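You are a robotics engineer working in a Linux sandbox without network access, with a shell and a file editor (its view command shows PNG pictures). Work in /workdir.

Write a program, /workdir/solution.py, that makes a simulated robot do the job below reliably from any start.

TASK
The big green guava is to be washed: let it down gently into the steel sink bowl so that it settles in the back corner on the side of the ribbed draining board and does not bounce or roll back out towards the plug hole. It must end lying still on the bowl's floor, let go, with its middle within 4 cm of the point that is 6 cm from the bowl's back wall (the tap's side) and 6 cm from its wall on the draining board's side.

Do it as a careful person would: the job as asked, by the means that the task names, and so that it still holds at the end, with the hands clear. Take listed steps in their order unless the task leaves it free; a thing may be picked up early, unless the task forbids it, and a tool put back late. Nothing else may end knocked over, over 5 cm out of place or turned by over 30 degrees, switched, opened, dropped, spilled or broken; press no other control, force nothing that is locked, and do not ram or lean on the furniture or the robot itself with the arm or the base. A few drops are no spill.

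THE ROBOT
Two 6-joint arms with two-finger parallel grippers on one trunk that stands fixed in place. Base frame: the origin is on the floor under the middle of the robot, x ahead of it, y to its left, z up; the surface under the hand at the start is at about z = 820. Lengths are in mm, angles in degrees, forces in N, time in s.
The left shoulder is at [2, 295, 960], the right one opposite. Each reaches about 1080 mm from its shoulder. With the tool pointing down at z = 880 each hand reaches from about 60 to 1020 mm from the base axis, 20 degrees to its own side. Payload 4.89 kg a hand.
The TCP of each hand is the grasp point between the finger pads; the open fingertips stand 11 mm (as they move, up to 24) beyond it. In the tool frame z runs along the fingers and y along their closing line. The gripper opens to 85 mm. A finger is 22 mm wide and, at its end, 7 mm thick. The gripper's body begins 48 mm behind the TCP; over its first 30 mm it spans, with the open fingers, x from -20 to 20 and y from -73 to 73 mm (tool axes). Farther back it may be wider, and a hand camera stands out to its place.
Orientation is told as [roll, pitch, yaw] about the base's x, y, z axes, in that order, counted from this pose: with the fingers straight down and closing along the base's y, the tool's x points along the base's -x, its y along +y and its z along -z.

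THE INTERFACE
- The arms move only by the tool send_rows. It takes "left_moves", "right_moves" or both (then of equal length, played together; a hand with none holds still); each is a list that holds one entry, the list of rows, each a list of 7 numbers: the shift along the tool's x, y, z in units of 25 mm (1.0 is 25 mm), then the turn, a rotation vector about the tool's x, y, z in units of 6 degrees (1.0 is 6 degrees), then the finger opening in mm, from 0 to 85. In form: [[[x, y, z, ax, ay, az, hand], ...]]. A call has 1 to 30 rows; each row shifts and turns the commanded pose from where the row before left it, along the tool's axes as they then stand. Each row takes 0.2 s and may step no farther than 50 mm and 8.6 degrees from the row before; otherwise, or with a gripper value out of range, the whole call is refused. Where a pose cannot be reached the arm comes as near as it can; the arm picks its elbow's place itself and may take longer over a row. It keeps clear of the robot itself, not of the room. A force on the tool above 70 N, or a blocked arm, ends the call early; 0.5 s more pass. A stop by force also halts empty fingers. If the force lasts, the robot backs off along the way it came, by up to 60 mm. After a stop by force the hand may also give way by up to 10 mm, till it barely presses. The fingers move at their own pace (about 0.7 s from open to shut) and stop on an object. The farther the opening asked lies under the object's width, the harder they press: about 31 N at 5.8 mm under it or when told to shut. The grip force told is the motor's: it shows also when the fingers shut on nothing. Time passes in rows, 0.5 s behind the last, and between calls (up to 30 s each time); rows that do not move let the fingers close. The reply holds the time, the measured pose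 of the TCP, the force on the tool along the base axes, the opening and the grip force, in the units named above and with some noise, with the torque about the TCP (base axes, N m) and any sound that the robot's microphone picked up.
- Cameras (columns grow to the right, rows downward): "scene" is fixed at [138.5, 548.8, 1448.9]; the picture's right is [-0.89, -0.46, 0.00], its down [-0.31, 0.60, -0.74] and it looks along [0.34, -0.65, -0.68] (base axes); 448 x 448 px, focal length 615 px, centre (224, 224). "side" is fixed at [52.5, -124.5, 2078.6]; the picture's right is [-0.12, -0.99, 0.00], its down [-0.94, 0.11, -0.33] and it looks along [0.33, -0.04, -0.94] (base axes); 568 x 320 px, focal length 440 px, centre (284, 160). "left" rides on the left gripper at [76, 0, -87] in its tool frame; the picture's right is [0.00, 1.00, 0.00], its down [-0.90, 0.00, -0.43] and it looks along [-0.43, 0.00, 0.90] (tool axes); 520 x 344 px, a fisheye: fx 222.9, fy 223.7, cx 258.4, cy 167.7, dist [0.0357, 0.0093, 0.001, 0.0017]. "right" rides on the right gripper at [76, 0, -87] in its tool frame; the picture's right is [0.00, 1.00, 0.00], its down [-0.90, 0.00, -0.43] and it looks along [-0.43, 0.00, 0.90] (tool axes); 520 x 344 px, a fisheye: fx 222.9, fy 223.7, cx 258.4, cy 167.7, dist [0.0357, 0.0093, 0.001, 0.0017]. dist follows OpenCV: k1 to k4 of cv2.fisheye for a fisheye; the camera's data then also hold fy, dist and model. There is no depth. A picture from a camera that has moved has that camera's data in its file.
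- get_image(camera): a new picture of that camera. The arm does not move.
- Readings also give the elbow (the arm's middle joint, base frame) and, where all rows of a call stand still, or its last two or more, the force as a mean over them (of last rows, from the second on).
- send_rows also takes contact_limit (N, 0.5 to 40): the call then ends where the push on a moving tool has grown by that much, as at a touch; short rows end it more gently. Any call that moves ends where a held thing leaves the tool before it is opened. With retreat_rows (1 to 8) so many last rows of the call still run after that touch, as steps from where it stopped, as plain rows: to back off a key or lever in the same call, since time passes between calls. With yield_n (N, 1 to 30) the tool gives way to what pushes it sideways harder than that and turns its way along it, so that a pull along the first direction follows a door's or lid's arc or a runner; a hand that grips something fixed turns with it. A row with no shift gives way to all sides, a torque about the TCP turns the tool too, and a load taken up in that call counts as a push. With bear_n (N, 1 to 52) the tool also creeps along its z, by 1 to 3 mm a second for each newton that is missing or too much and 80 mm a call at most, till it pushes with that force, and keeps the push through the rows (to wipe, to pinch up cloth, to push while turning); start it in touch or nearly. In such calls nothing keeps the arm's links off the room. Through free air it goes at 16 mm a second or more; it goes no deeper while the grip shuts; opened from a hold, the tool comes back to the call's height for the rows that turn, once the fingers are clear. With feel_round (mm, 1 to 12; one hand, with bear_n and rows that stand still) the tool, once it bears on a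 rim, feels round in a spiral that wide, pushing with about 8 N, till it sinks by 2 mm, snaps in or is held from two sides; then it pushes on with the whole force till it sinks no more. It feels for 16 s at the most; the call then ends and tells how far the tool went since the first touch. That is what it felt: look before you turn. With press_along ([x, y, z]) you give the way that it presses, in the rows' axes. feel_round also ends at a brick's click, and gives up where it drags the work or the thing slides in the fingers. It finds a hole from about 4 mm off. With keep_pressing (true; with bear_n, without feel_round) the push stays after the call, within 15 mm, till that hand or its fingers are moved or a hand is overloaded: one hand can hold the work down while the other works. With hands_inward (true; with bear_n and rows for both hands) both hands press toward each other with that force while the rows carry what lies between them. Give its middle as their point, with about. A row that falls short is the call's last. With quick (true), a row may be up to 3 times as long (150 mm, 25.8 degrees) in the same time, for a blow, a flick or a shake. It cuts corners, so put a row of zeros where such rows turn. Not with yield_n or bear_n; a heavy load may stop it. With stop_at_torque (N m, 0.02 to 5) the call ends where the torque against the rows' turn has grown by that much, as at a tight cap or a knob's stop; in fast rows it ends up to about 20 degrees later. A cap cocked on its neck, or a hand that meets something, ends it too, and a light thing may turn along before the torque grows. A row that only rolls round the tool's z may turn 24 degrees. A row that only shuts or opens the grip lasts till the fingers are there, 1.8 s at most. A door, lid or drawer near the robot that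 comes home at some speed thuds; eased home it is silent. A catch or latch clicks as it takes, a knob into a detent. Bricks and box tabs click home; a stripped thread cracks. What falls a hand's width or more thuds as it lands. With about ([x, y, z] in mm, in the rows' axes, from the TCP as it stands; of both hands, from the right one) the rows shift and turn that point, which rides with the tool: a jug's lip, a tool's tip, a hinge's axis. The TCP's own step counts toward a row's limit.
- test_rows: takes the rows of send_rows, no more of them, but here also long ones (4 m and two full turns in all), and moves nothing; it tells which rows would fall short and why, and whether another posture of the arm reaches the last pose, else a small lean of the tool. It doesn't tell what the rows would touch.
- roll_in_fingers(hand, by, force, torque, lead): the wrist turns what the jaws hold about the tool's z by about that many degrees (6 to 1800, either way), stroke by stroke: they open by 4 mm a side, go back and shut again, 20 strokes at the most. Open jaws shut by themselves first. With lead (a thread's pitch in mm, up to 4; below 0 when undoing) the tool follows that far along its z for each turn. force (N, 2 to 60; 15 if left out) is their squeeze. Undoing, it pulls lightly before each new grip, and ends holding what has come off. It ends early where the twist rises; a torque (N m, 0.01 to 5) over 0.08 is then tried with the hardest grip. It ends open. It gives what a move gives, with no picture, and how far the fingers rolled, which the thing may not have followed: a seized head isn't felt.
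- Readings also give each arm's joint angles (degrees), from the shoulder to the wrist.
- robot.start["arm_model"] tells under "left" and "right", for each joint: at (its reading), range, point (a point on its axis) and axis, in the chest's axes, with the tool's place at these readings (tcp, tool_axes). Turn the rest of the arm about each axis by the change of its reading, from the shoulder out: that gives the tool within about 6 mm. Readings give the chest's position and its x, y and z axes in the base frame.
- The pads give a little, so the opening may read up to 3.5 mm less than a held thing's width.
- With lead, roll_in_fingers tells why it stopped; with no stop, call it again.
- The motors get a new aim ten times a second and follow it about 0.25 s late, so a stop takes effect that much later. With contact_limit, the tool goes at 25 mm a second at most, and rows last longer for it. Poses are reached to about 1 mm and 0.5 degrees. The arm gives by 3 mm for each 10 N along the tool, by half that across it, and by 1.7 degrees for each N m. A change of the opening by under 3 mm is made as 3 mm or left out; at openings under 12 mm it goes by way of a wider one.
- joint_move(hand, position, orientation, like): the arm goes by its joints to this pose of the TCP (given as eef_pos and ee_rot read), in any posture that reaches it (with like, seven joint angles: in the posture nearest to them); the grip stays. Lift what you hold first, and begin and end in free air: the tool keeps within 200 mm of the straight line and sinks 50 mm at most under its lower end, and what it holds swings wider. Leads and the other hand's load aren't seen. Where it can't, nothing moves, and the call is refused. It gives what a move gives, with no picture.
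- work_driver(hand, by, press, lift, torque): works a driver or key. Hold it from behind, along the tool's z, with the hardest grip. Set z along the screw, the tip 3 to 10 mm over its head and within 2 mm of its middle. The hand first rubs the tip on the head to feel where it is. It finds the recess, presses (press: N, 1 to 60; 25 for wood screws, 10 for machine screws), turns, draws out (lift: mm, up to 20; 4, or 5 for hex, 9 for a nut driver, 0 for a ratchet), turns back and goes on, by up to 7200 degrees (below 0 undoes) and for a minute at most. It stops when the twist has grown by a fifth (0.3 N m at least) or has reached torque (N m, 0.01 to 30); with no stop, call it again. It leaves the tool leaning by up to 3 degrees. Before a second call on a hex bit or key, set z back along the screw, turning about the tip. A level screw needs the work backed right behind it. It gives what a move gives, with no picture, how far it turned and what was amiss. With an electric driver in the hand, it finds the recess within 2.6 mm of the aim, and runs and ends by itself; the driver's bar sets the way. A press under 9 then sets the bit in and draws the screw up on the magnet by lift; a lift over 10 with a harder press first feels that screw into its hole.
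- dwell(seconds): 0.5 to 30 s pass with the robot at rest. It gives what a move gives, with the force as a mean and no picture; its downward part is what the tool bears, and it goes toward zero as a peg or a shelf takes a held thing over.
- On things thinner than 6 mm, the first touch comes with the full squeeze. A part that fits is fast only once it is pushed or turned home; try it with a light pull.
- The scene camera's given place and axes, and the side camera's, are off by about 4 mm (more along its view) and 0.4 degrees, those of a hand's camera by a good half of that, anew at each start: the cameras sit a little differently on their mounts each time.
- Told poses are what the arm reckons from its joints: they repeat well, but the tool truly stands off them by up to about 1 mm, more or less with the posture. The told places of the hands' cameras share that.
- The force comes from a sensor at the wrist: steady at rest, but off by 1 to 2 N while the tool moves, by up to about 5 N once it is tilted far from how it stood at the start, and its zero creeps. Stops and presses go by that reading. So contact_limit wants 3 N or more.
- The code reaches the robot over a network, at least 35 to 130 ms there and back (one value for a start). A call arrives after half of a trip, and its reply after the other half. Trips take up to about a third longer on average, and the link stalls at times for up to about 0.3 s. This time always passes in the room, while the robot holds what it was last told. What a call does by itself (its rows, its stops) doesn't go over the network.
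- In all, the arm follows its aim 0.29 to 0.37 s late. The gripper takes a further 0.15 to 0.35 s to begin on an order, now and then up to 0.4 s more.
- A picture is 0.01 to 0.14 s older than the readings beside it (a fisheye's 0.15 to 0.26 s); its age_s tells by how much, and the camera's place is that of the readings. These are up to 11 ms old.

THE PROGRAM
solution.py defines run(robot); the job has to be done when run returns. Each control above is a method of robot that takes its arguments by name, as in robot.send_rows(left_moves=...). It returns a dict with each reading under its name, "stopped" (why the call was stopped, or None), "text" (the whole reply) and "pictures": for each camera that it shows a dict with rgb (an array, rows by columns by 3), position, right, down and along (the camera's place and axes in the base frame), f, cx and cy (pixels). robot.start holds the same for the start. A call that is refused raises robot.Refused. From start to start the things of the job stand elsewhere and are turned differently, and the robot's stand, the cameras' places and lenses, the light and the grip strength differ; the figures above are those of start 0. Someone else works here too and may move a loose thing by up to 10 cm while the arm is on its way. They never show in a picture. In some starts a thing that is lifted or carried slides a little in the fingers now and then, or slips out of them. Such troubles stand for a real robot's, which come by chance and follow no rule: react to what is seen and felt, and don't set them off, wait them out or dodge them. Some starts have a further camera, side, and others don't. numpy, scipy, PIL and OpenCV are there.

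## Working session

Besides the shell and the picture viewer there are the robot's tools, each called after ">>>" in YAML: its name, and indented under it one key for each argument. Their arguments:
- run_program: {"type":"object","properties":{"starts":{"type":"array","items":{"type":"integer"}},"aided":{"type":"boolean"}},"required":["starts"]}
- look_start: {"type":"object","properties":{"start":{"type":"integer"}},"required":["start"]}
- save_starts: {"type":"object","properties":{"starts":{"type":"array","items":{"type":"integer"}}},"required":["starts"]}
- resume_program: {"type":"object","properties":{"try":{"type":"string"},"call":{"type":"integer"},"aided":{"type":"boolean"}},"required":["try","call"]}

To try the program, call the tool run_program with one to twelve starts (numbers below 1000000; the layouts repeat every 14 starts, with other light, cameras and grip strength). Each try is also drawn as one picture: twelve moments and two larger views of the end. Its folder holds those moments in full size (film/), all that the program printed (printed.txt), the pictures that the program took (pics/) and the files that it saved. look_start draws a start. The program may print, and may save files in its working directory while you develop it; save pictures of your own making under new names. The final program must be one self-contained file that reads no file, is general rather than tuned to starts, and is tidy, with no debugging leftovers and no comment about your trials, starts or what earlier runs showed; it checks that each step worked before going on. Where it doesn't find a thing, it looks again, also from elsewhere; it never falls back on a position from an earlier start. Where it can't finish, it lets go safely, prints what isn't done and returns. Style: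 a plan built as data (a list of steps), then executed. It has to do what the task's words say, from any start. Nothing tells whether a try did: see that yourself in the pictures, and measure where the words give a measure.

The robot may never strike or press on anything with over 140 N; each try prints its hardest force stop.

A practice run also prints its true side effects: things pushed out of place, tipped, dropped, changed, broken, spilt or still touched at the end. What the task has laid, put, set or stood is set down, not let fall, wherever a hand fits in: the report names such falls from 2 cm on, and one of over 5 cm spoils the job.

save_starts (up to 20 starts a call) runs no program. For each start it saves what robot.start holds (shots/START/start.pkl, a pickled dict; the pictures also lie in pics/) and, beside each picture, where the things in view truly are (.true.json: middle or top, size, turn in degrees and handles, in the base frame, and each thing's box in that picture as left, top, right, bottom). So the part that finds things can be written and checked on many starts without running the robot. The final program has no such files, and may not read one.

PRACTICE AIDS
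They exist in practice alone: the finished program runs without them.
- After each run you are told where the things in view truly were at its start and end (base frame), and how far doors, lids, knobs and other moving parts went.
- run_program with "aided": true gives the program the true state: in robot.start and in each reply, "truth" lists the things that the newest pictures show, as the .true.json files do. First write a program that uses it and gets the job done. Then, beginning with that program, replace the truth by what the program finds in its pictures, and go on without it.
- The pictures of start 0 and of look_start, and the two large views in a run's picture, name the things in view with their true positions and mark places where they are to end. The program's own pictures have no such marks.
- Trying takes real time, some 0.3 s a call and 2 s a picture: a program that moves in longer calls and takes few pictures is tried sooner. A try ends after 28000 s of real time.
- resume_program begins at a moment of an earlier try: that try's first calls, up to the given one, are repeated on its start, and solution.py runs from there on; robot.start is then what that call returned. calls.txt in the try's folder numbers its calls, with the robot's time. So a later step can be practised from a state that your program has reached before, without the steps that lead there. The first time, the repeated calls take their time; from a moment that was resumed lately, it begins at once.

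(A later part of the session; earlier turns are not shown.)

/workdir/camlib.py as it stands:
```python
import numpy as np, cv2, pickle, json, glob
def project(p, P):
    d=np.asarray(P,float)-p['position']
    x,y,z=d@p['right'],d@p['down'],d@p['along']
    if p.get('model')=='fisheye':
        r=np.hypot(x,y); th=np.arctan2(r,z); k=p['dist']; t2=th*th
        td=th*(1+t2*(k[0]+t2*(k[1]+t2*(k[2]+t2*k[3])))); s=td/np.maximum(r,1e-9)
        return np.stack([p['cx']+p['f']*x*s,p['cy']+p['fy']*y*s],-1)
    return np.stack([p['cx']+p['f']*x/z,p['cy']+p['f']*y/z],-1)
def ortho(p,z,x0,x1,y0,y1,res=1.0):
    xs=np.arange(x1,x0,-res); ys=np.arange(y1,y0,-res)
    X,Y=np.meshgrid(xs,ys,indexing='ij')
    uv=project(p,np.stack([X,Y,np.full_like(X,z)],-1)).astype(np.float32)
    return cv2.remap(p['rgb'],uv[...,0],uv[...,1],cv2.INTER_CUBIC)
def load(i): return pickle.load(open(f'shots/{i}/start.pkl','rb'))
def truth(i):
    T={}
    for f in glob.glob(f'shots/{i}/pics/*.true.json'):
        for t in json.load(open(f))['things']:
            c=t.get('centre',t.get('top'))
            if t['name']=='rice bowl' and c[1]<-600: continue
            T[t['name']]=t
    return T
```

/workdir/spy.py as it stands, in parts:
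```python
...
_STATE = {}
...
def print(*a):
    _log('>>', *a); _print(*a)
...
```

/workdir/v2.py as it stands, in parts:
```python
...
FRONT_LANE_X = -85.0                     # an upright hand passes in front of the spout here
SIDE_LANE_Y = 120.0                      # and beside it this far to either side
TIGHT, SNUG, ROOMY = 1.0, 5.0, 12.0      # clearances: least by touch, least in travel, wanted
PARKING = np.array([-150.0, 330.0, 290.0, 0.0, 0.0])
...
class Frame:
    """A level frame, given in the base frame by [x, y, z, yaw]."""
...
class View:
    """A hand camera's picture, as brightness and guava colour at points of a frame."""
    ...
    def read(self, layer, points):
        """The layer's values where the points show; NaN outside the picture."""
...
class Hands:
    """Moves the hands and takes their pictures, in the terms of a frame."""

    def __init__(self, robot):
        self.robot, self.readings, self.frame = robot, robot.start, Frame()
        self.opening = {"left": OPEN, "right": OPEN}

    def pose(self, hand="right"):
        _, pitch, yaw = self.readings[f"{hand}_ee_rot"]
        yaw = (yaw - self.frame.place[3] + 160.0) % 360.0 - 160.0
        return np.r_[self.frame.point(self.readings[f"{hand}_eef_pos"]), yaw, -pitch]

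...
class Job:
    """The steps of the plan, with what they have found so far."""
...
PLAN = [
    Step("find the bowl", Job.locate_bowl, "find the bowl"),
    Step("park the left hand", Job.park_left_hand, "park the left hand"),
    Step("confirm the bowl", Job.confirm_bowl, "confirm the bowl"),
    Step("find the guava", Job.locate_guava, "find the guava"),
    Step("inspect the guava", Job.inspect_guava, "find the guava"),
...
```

View /workdir/a.png

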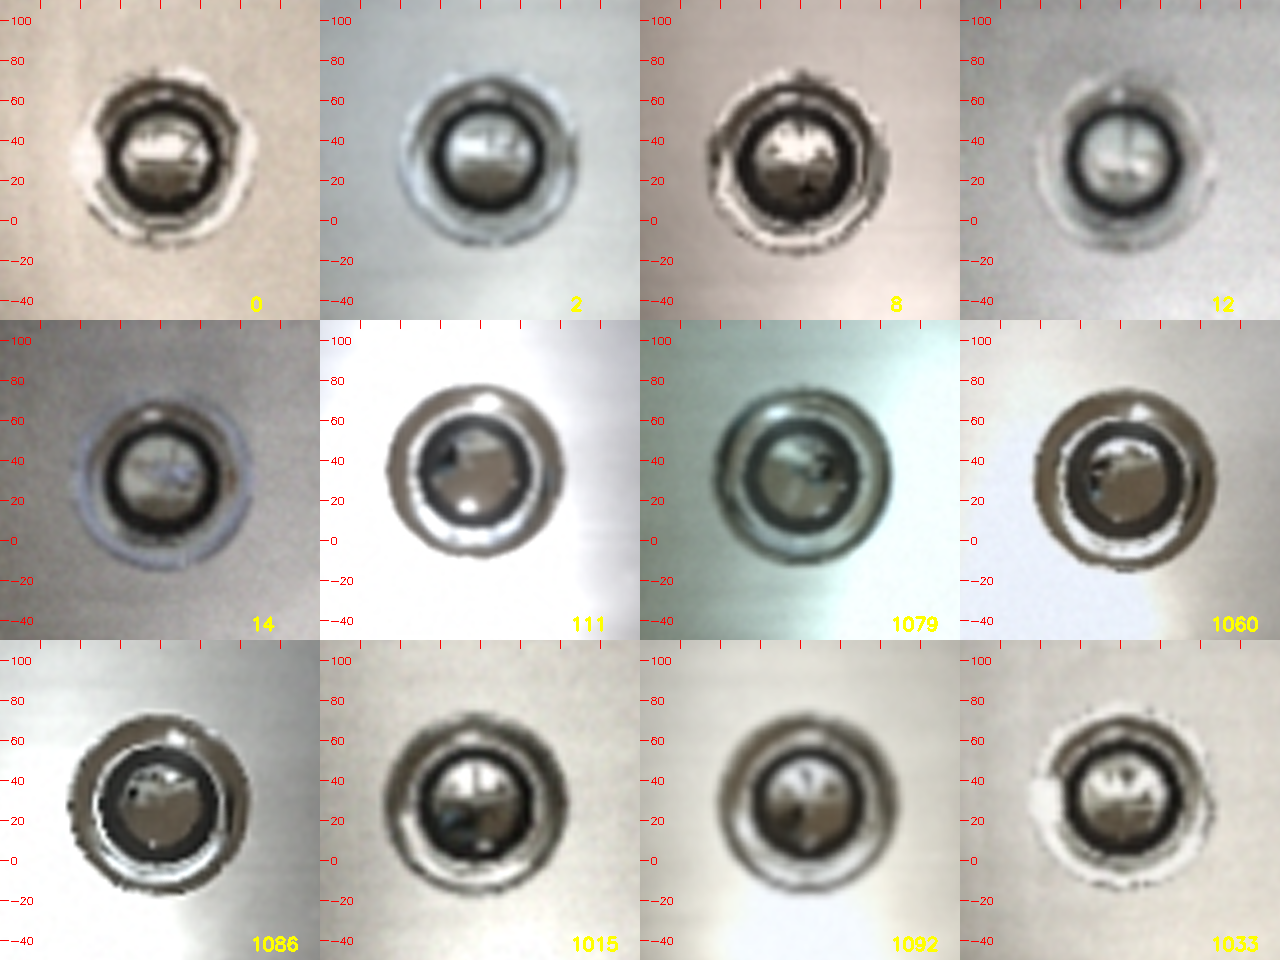

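```bash
cd /workdir; cat > t14.py <<'EOF'
import v2 as S
from camlib import *
r=np.load('t13.npy'); tiles=[]
off=r[:,17:19]-r[:,4:6]
near=(off[:,0]>-110)&(off[:,1]<230)
pick=[k for k in np.argsort(r[:,16]) if near[k]][:12]
for k in pick:
    i=int(r[k,0]); s=load(i); T=truth(i); p=s['pictures']['right']; uv=project(p,T['guava']['centre']).astype(int).clip(0)
    v=S.View(p,S.Frame())
    pad=lambda a: cv2.copyMakeBorder(a,60,160,60,160,cv2.BORDER_CONSTANT)[uv[1]:uv[1]+120,uv[0]:uv[0]+120]
    im=np.vstack([pad(p['rgb']),pad(np.dstack([(v.green*255).astype(np.uint8)]*3))]); im=cv2.resize(im,None,fx=1.5,fy=1.5)
    cv2.putText(im,f'{i} {r[k,16]:.2f} {off[k].astype(int)}',(2,195),0,0.4,(255,255,0)); tiles.append(im)
cv2.imwrite('b.png',np.vstack([np.hstack(tiles[:6]),np.hstack(tiles[6:])])[...,::-1])
EOF
python3 t14.py && echo done
```

```text
done
```

View /workdir/b.png

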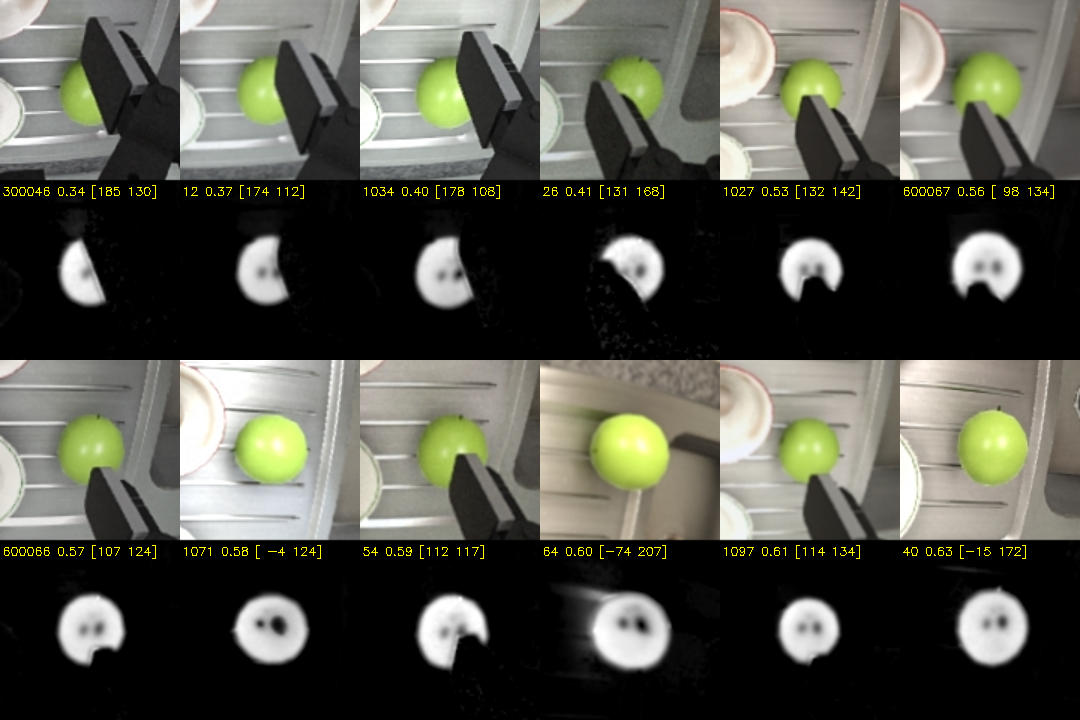

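```bash
cd /workdir; cat > inj_miss.py <<'EOF'

_fb = find_bowl
def find_bowl(picture, near):
    _STATE['bowl'] = _STATE.get('bowl', 0) + 1
    return None if _STATE['bowl'] == 1 else _fb(picture, near)
_ins = Job.inspect_guava
def _inspect(job):
    _ins(job)
    if not _STATE.get('moved'):
        _STATE['moved'] = True
        size = 25.0 if job.start['left_eef_pos'][1] < 50 else 70.0
        job.guava = job.guava + np.array([0.8, 0.6, 0.0]) * size
PLAN[4] = PLAN[4]._replace(action=_inspect)
EOF
cat v2.py spy.py inj_miss.py > solution.py
```

```text
(no output)
```

>>> run_program:
  starts: [20003,900082,32]
  aided: true

```text
start 20003: the program ran to its end; ended at 87 s after 46 calls; force stops 0; side effects: none; picture: runs/027_start20003/film.png
truly, at the start (base frame, mm): guava middle [363.0, -270.0, 853.0], turned -180.0 degrees; sink bowl inside top [510.0, 71.0, 650.0], turned -90.0 degrees; tap spout middle [667.0, 71.0, 1092.0], turned to 0.0 degrees (shut 0.0, open 60.0); tap lever middle [745.0, 11.0, 892.0], turned to 0.0 degrees (shut 0.0, open 40.0); rice bowl middle [470.0, -370.0, 845.0], turned 90.0 degrees; tomato middle [346.0, -359.0, 843.0], turned 90.0 degrees; plate middle [665.0, -400.0, 830.0], turned 90.0 degrees; plug middle [739.0, 245.0, 836.0], turned -90.0 degrees; dish soap dispenser head middle [587.0, -720.0, 983.0], slid to -0.0 (shut 0.0, open 18.0); dish soap dispenser middle [600.0, -720.0, 885.0], turned -90.0 degrees; rice bowl middle [470.0, -720.0, 847.0], turned 90.0 degrees
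truly, at the end (base frame, mm): guava middle [627.0, -84.0, 685.0], turned -179.0 degrees; sink bowl inside top [510.0, 71.0, 650.0], turned -90.0 degrees; tap spout middle [667.0, 71.0, 1092.0], turned to 0.0 degrees (shut 0.0, open 60.0); sponge middle [320.0, 400.0, 836.0]; tap lever middle [745.0, 11.0, 892.0], turned to 0.0 degrees (shut 0.0, open 40.0); rice bowl middle [470.0, -370.0, 845.0], turned 90.0 degrees; dish rack middle [622.0, 478.0, 883.0], turned -180.0 degrees; tomato middle [346.0, -359.0, 843.0], turned 90.0 degrees; plate middle [665.0, -400.0, 830.0], turned 90.0 degrees
truly, parts that move: tap spout turns from 0 (shut) to 60 (open) degrees: 0 at the start, 0 to 0 on the way, 0 at the end; tap lever turns from 0 (shut) to 40 (open) degrees: 0 at the start, 0 to 0 on the way, 0 at the end; dish soap dispenser head slides from 0 (shut) to 18 (open) mm: -0 at the start, -0 to -0 on the way, -0 at the end
Could not approach the guava: the guava has moved.
The guava lies still in the corner, 7 mm from its goal.

start 900082: the program ran to its end; ended at 92 s after 48 calls; force stops 0; side effects: none; picture: runs/027_start900082/film.png
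truly, at the start (base frame, mm): guava middle [410.0, -161.0, 853.0], turned -86.0 degrees; sink bowl inside top [560.0, 121.0, 650.0], turned -90.0 degrees; tap spout middle [717.0, 121.0, 1092.0], turned to 0.0 degrees (shut 0.0, open 60.0); dish soap dispenser head middle [637.0, -670.0, 983.0], slid to -0.0 (shut 0.0, open 18.0); tap lever middle [795.0, 61.0, 892.0], turned to 0.0 degrees (shut 0.0, open 40.0); plug middle [789.0, 295.0, 836.0], turned -90.0 degrees; dish soap dispenser middle [650.0, -670.0, 885.0], turned -90.0 degrees; rice bowl middle [520.0, -320.0, 845.0], turned 90.0 degrees; plate middle [715.0, -350.0, 830.0], turned 90.0 degrees; rice bowl middle [520.0, -670.0, 847.0], turned 90.0 degrees; dish rack middle [672.0, 528.0, 883.0], turned -180.0 degrees; tomato middle [395.0, -309.0, 843.0], turned 90.0 degrees; soup bowl middle [820.0, -680.0, 851.0], turned 90.0 degrees; emergency lamp plug middle [883.0, -740.0, 1020.0], turned -90.0 degrees; sponge middle [370.0, 450.0, 836.0]; emergency lamp cord middle [869.0, -778.0, 1148.0]
truly, at the end (base frame, mm): guava middle [679.0, -28.0, 685.0], turned -86.0 degrees; sink bowl inside top [560.0, 121.0, 650.0], turned -90.0 degrees; tap spout middle [717.0, 121.0, 1092.0], turned to 0.0 degrees (shut 0.0, open 60.0); sponge middle [370.0, 450.0, 836.0]; tap lever middle [795.0, 61.0, 892.0], turned to 0.0 degrees (shut 0.0, open 40.0); rice bowl middle [520.0, -320.0, 845.0], turned 90.0 degrees; dish rack middle [672.0, 528.0, 883.0], turned -180.0 degrees; tomato middle [395.0, -309.0, 843.0], turned 90.0 degrees
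truly, parts that move: tap spout turns from 0 (shut) to 60 (open) degrees: 0 at the start, 0 to 0 on the way, 0 at the end; dish soap dispenser head slides from 0 (shut) to 18 (open) mm: -0 at the start, -0 to -0 on the way, -0 at the end; tap lever turns from 0 (shut) to 40 (open) degrees: 0 at the start, 0 to 0 on the way, 0 at the end
Could not approach the guava: the guava has moved.
The guava lies still in the corner, 9 mm from its goal.

start 32: the program ran to its end; ended at 87 s after 46 calls; force stops 0; side effects: none; picture: runs/027_start32/film.png
truly, at the start (base frame, mm): guava middle [374.0, -191.0, 853.0], turned -91.0 degrees; sink bowl inside top [510.0, 120.0, 650.0], turned -90.0 degrees; tap spout middle [667.0, 120.0, 1092.0], turned to 0.0 degrees (shut 0.0, open 60.0); dish soap dispenser head middle [587.0, -670.0, 983.0], slid to -0.0 (shut 0.0, open 18.0); plate middle [665.0, -350.0, 830.0], turned 90.0 degrees; dish soap dispenser middle [600.0, -670.0, 885.0], turned -90.0 degrees; rice bowl middle [470.0, -320.0, 845.0], turned 90.0 degrees; tap lever middle [745.0, 61.0, 892.0], turned to 0.0 degrees (shut 0.0, open 40.0); emergency lamp plug middle [833.0, -740.0, 1020.0], turned -90.0 degrees; soup bowl middle [770.0, -680.0, 851.0], turned 90.0 degrees; emergency lamp cord middle [819.0, -778.0, 1148.0]; rice bowl middle [470.0, -670.0, 847.0], turned 90.0 degrees; tomato middle [345.0, -309.0, 843.0], turned 90.0 degrees
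truly, at the end (base frame, mm): guava middle [631.0, -26.0, 685.0], turned -91.0 degrees; sink bowl inside top [510.0, 120.0, 650.0], turned -90.0 degrees; tap spout middle [667.0, 120.0, 1092.0], turned to 0.0 degrees (shut 0.0, open 60.0); sponge middle [320.0, 450.0, 836.0]; tap lever middle [745.0, 61.0, 892.0], turned to 0.0 degrees (shut 0.0, open 40.0); dish rack middle [622.0, 528.0, 883.0], turned -180.0 degrees; rice bowl middle [470.0, -320.0, 845.0], turned 90.0 degrees; tomato middle [345.0, -309.0, 843.0], turned 90.0 degrees; chilli drawer middle [771.0, 536.0, 1099.0], slid to 0.0 (shut 0.0, open 91.0); nutmeg drawer middle [771.0, 536.0, 1167.0], slid to 0.0 (shut 0.0, open 91.0)
truly, parts that move: tap spout turns from 0 (shut) to 60 (open) degrees: 0 at the start, 0 to 0 on the way, 0 at the end; dish soap dispenser head slides from 0 (shut) to 18 (open) mm: -0 at the start, -0 to -0 on the way, -0 at the end; tap lever turns from 0 (shut) to 40 (open) degrees: 0 at the start, 0 to 0 on the way, 0 at the end; chilli drawer slides from 0 (shut) to 91 (open) mm: 0 at the start, 0 to 0 on the way, 0 at the end; nutmeg drawer slides from 0 (shut) to 91 (open) mm: 0 at the start, 0 to 0 on the way, 0 at the end
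Could not approach the guava: the guava has moved.
The guava lies still in the corner, 5 mm from its goal.
```

```bash
cd /workdir; python3 - <<'EOF'
import glob,re
for d in sorted(glob.glob('runs/012_*')+glob.glob('runs/019_*')+glob.glob('runs/027_*')):
    L=open(d+'/log.txt').read().split('\n')
    g=[float(m.group(1)) for l in L if (m:=re.search(r' w [\d.]+ ([\d.]+)',l))]
    snd=[l[l.index('heard'):] for l in L if 'heard' in l]
    gr=[l.strip()[7:50] for l in L if l.strip().startswith('grasp')][-1:]
    st=[re.search(r'\[(.*?)\]',l).group(1).split()[2] for l in L if 'stopped in' in l]
    print(d[5:],'maxgrip',max(g),gr,'stops at z',st,snd)
EOF
grep find_bowl runs/027_*/log.txt | cut -c1-90; sed -n '/^class Job/,/def locate_guava/p' v2.py
```

```text
012_start100 maxgrip 14.0 ['[ -44. -310.   31.  -45.   10.], 16.82) 0.0'] stops at z ['690.2'] []
012_start101 maxgrip 13.9 ['[-122. -336.   31.  -45.   10.], 16.82) 0.0'] stops at z ['691.5'] []
012_start102 maxgrip 13.3 ['[-136. -310.   31.  -45.   10.], 16.82) 0.0'] stops at z ['685.9'] []
012_start103 maxgrip 11.6 ['[  10. -332.   31.  -60.   10.], 16.82) 0.0'] stops at z ['686.4'] []
012_start104 maxgrip 14.3 ['[ -52. -315.   31.  -45.   10.], 16.82) 0.0'] stops at z ['687.1'] []
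012_start105 maxgrip 15.8 ['[  -9. -330.   31.  -60.   10.], 16.82) 0.0'] stops at z ['687.1'] []
012_start106 maxgrip 17.0 ['[-151. -283.   31.  -45.   10.], 16.82) 0.0'] stops at z ['686.3'] []
012_start107 maxgrip 14.3 ['[ -64. -293.   31.  -45.   10.], 16.82) 0.0'] stops at z ['683.8'] []
012_start108 maxgrip 13.6 ['[  29. -273.   31.  -45.   10.], 16.82) 0.0'] stops at z ['682.7'] []
012_start109 maxgrip 14.5 ['[-146. -344.   31.  -45.   10.], 14.24) 0.0'] stops at z ['684.8'] []
012_start110 maxgrip 14.6 ['[  98. -321.   31.  -45.   10.], 16.82) 0.0'] stops at z ['684.9'] []
runs/027_start20003/log.txt:      find_bowl [506.7  65.6 820.   -0.2] 0.6s
runs/027_start20003/log.txt:      find_bowl [507.7  69.6 820.   -0.2] 0.6s
runs/027_start32/log.txt:      find_bowl [508.4 130.1 822.    0.5] 0.6s
runs/027_start32/log.txt:      find_bowl [505.4 120.6 826.    0.2] 0.5s
runs/027_start900082/log.txt:      find_bowl [560.  120.8 822.    0.2] 0.7s
runs/027_start900082/log.txt:      find_bowl [561.  119.8 822.    0. ] 0.6s
class Job:
    """The steps of the plan, with what they have found so far."""

    def __init__(self, robot):
        self.start, self.hands = robot.start, Hands(robot)
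        self.room = self.guava = self.grasp = self.landing = self.release_opening = None
        self.tried_yaws = []

    def set_frame(self, place):
        self.hands.frame = Frame(place)
        self.room = Room(self.start, self.hands.frame)

    def travel(self, goal):
        loaded = self.hands.holding()
        way, gap = self.room.route(self.hands.pose(), goal, self.hands.width(), loaded)
        if gap < min(SNUG, self.room.clearance(way[:1], self.hands.width(), loaded) - 2.0):
            raise Setback("no free way for the right arm")
        self.hands.move(way[1:], step=15.0 if loaded or goal[2] < TRAVEL_Z else 25.0)

    def locate_bowl(self):
        """The left hand may stand close to the tap, so only the right one moves to look again."""
        left, right = self.hands.pose("left"), np.array(self.start["right_eef_pos"])
        place = find_bowl(self.hands.picture("left"), left)
        for back, aside in ((100.0, 290.0), (170.0, 260.0)):
            if place is None:
                lookout = np.array([right[0] - back, left[1] - aside, right[2], 0.0, 0.0])
                self.hands.follow([lookout], 5.0, contact_limit=TOUCH)
                place = find_bowl(self.hands.picture(), left)
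        if place is None:
            raise Setback("the sink bowl is not in sight")
        self.set_frame(place)

    def park_left_hand(self):
        """Beside the spout a finger may be under its arch; astride it, the way is straight back."""
        pose = self.hands.pose("left")
        if pose[0] > 10.0 and 40.0 < abs(pose[1]) < SIDE_LANE_Y:
            pose[1] = np.sign(pose[1]) * SIDE_LANE_Y
            self.hands.move([pose], step=4.0, hand="left", contact_limit=TOUCH)
        self.hands.move([np.r_[PARKING[0], pose[1], PARKING[2:]], PARKING], hand="left")

    def confirm_bowl(self):
        sightings = [self.hands.frame.place]
        for offset in ((0, 0, 0), (-40, 70, 20), (-40, 130, -20)):
            self.travel(shifted(LOOKOUTS[0], offset))
            place = find_bowl(self.hands.picture(), sightings[0])
            if place is None:
                continue
            for earlier in sightings:
                if np.abs(place - earlier).max() < 20.0:
                    return self.set_frame((place + earlier) / 2)
            sightings.append(place)
        raise Setback("no two pictures agree on the bowl's place")

    def locate_guava(self):Traceback (most recent call last):
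  File "<stdin>", line 7, in <module>
AttributeError: 'NoneType' object has no attribute 'group'
```

```bash
cd /workdir; python3 - <<'EOF'
s = open('v2.py').read()
def rep(a,b):
    global s
    assert s.count(a)==1, a
    s = s.replace(a,b)
rep("SIDE_LANE_Y = 120.0                      # and beside it this far to either side\n",
"SIDE_LANE_Y = 120.0                      # and beside it this far to either side\n"
"AT_SPOUT_X = 10.0                        # from here on the fingers reach as far as the spout\n"
"ASTRIDE_Y = 40.0                         # and up to here they have it between them\n")
rep("if pose[0] > 10.0 and 40.0 < abs(pose[1]) < SIDE_LANE_Y:", "if pose[0] > AT_SPOUT_X and ASTRIDE_Y < abs(pose[1]) < SIDE_LANE_Y:")
open('v2.py','w').write(s)
import ast,re
t=ast.parse(s)
names=[n.id for a in t.body if isinstance(a,ast.Assign) for x in a.targets for n in ast.walk(x) if isinstance(n,ast.Name)]
names+=[n.name for n in ast.walk(t) if isinstance(n,(ast.FunctionDef,ast.ClassDef))]
names+=[a.asname or a.name for n in t.body if isinstance(n,(ast.Import,ast.ImportFrom)) for a in n.names]
print('unused:',[n for n in names if len(re.findall(r'\b'+n+r'\b',s))<2])
print('suspicious:',re.findall(r'open\(|truth|DBG|pickle|imwrite',s))
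EOF
awk 'length>100{print FILENAME": "FNR": "length}' v2.py; cp v2.py solution.py; python3 -c "import solution; print(len(solution.PLAN))"; sed -n 1,68p solution.py
```

```text
unused: ['run']
suspicious: []
12
"""Lower the guava into the sink bowl's back corner beside the draining board.

The hand cameras find the bowl and the guava. The right hand takes the guava with the
wrist leaning, so that the fingers fit into the corner, and lowers it until it feels the floor.

Units are mm, degrees, N and s. Everything is planned in the sink's frame: the origin is the
middle of the bowl at the height of its rim, x points to the tap, y away from the draining
board, z up. A pose is [x, y, z, yaw, lean]; lean tips the wrist towards the hand's camera.
"""
import itertools
from collections import namedtuple

import cv2
import numpy as np
from scipy.ndimage import binary_opening, gaussian_filter
from scipy.spatial.distance import cdist
from scipy.spatial.transform import Rotation

# The sink unit, in its own frame.
RIM_HALF = np.array([185.0, 215.0])
FLOOR_HALF = np.array([173.0, 202.5])
EDGE_ROUNDING = 2.0                      # the edges show this far inside the walls
CORNER_RADIUS = 45.0
DEPTH = 170.0
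PLUG_HOLE = np.array([30.0, 0.0, -DEPTH])
PLUG_HOLE_RADII = np.array([25.0, 15.0, 34.0, 55.0])     # dark gap; stopper, flange, floor
COUNTER_Z = 822.0                        # roughly, in the base frame; the fit corrects it
WORKTOP = ((-290.0, 290.0), (-680.0, 290.0))
KITCHEN_WALL_X = 335.0
TAP_TUBES = (
    ([(235, 0, 0), (235, 0, 253), (207, 0, 320), (140, 0, 348), (73, 0, 320), (45, 0, 253),
      (45, 0, 205)], 14.0),
    ([(235, 0, 0), (235, 0, 70), (235, -50, 50), (235, -68, 150)], 22.0),
)

# The guava and its goal.
GUAVA_RADIUS = 36.0
ON_TOP_Z = 31.0
ON_FLOOR_Z = 35.0 - DEPTH
GOAL = np.array([RIM_HALF[0] - 60.0, 60.0 - RIM_HALF[1], ON_FLOOR_Z])
GOAL_TOLERANCE = 25.0                    # leaves room for the cameras' error within 40 mm

# The hands.
OPEN, NARROWEST = 85.0, 58.0
GRIP_FORCES = (10.0, 13.0)               # least and wanted; the fruit bruises in a hard grip
GRIP_RATE = 2.4                          # N gained for each mm that the fingers close on it
HOLDING_FORCE = 2.5
CORNER_YAW, CORNER_LEAN = -45.0, 10.0
WRIST_ROLL = 162.0                       # how far the hand may turn from the arm's bearing
STANDOFF = 65.0
TOUCH = 4.0
TRAVEL_Z = 65.0
FRONT_LANE_X = -85.0                     # an upright hand passes in front of the spout here
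SIDE_LANE_Y = 120.0                      # and beside it this far to either side
AT_SPOUT_X = 10.0                        # from here on the fingers reach as far as the spout
ASTRIDE_Y = 40.0                         # and up to here they have it between them
TIGHT, SNUG, ROOMY = 1.0, 5.0, 12.0      # clearances: least by touch, least in travel, wanted
PARKING = np.array([-150.0, 330.0, 290.0, 0.0, 0.0])
LOOKOUTS = (
    np.array([-50.0, -130.0, 220.0, 0.0, 0.0]),
    np.array([20.0, -340.0, 240.0, 0.0, 0.0]),
    np.array([-90.0, 60.0, 200.0, 0.0, 0.0]),
    np.array([-120.0, -420.0, 260.0, 0.0, 0.0]),
)
MAX_SETBACKS = 8

TOOL_DOWN = np.diag([-1.0, 1.0, -1.0])
```

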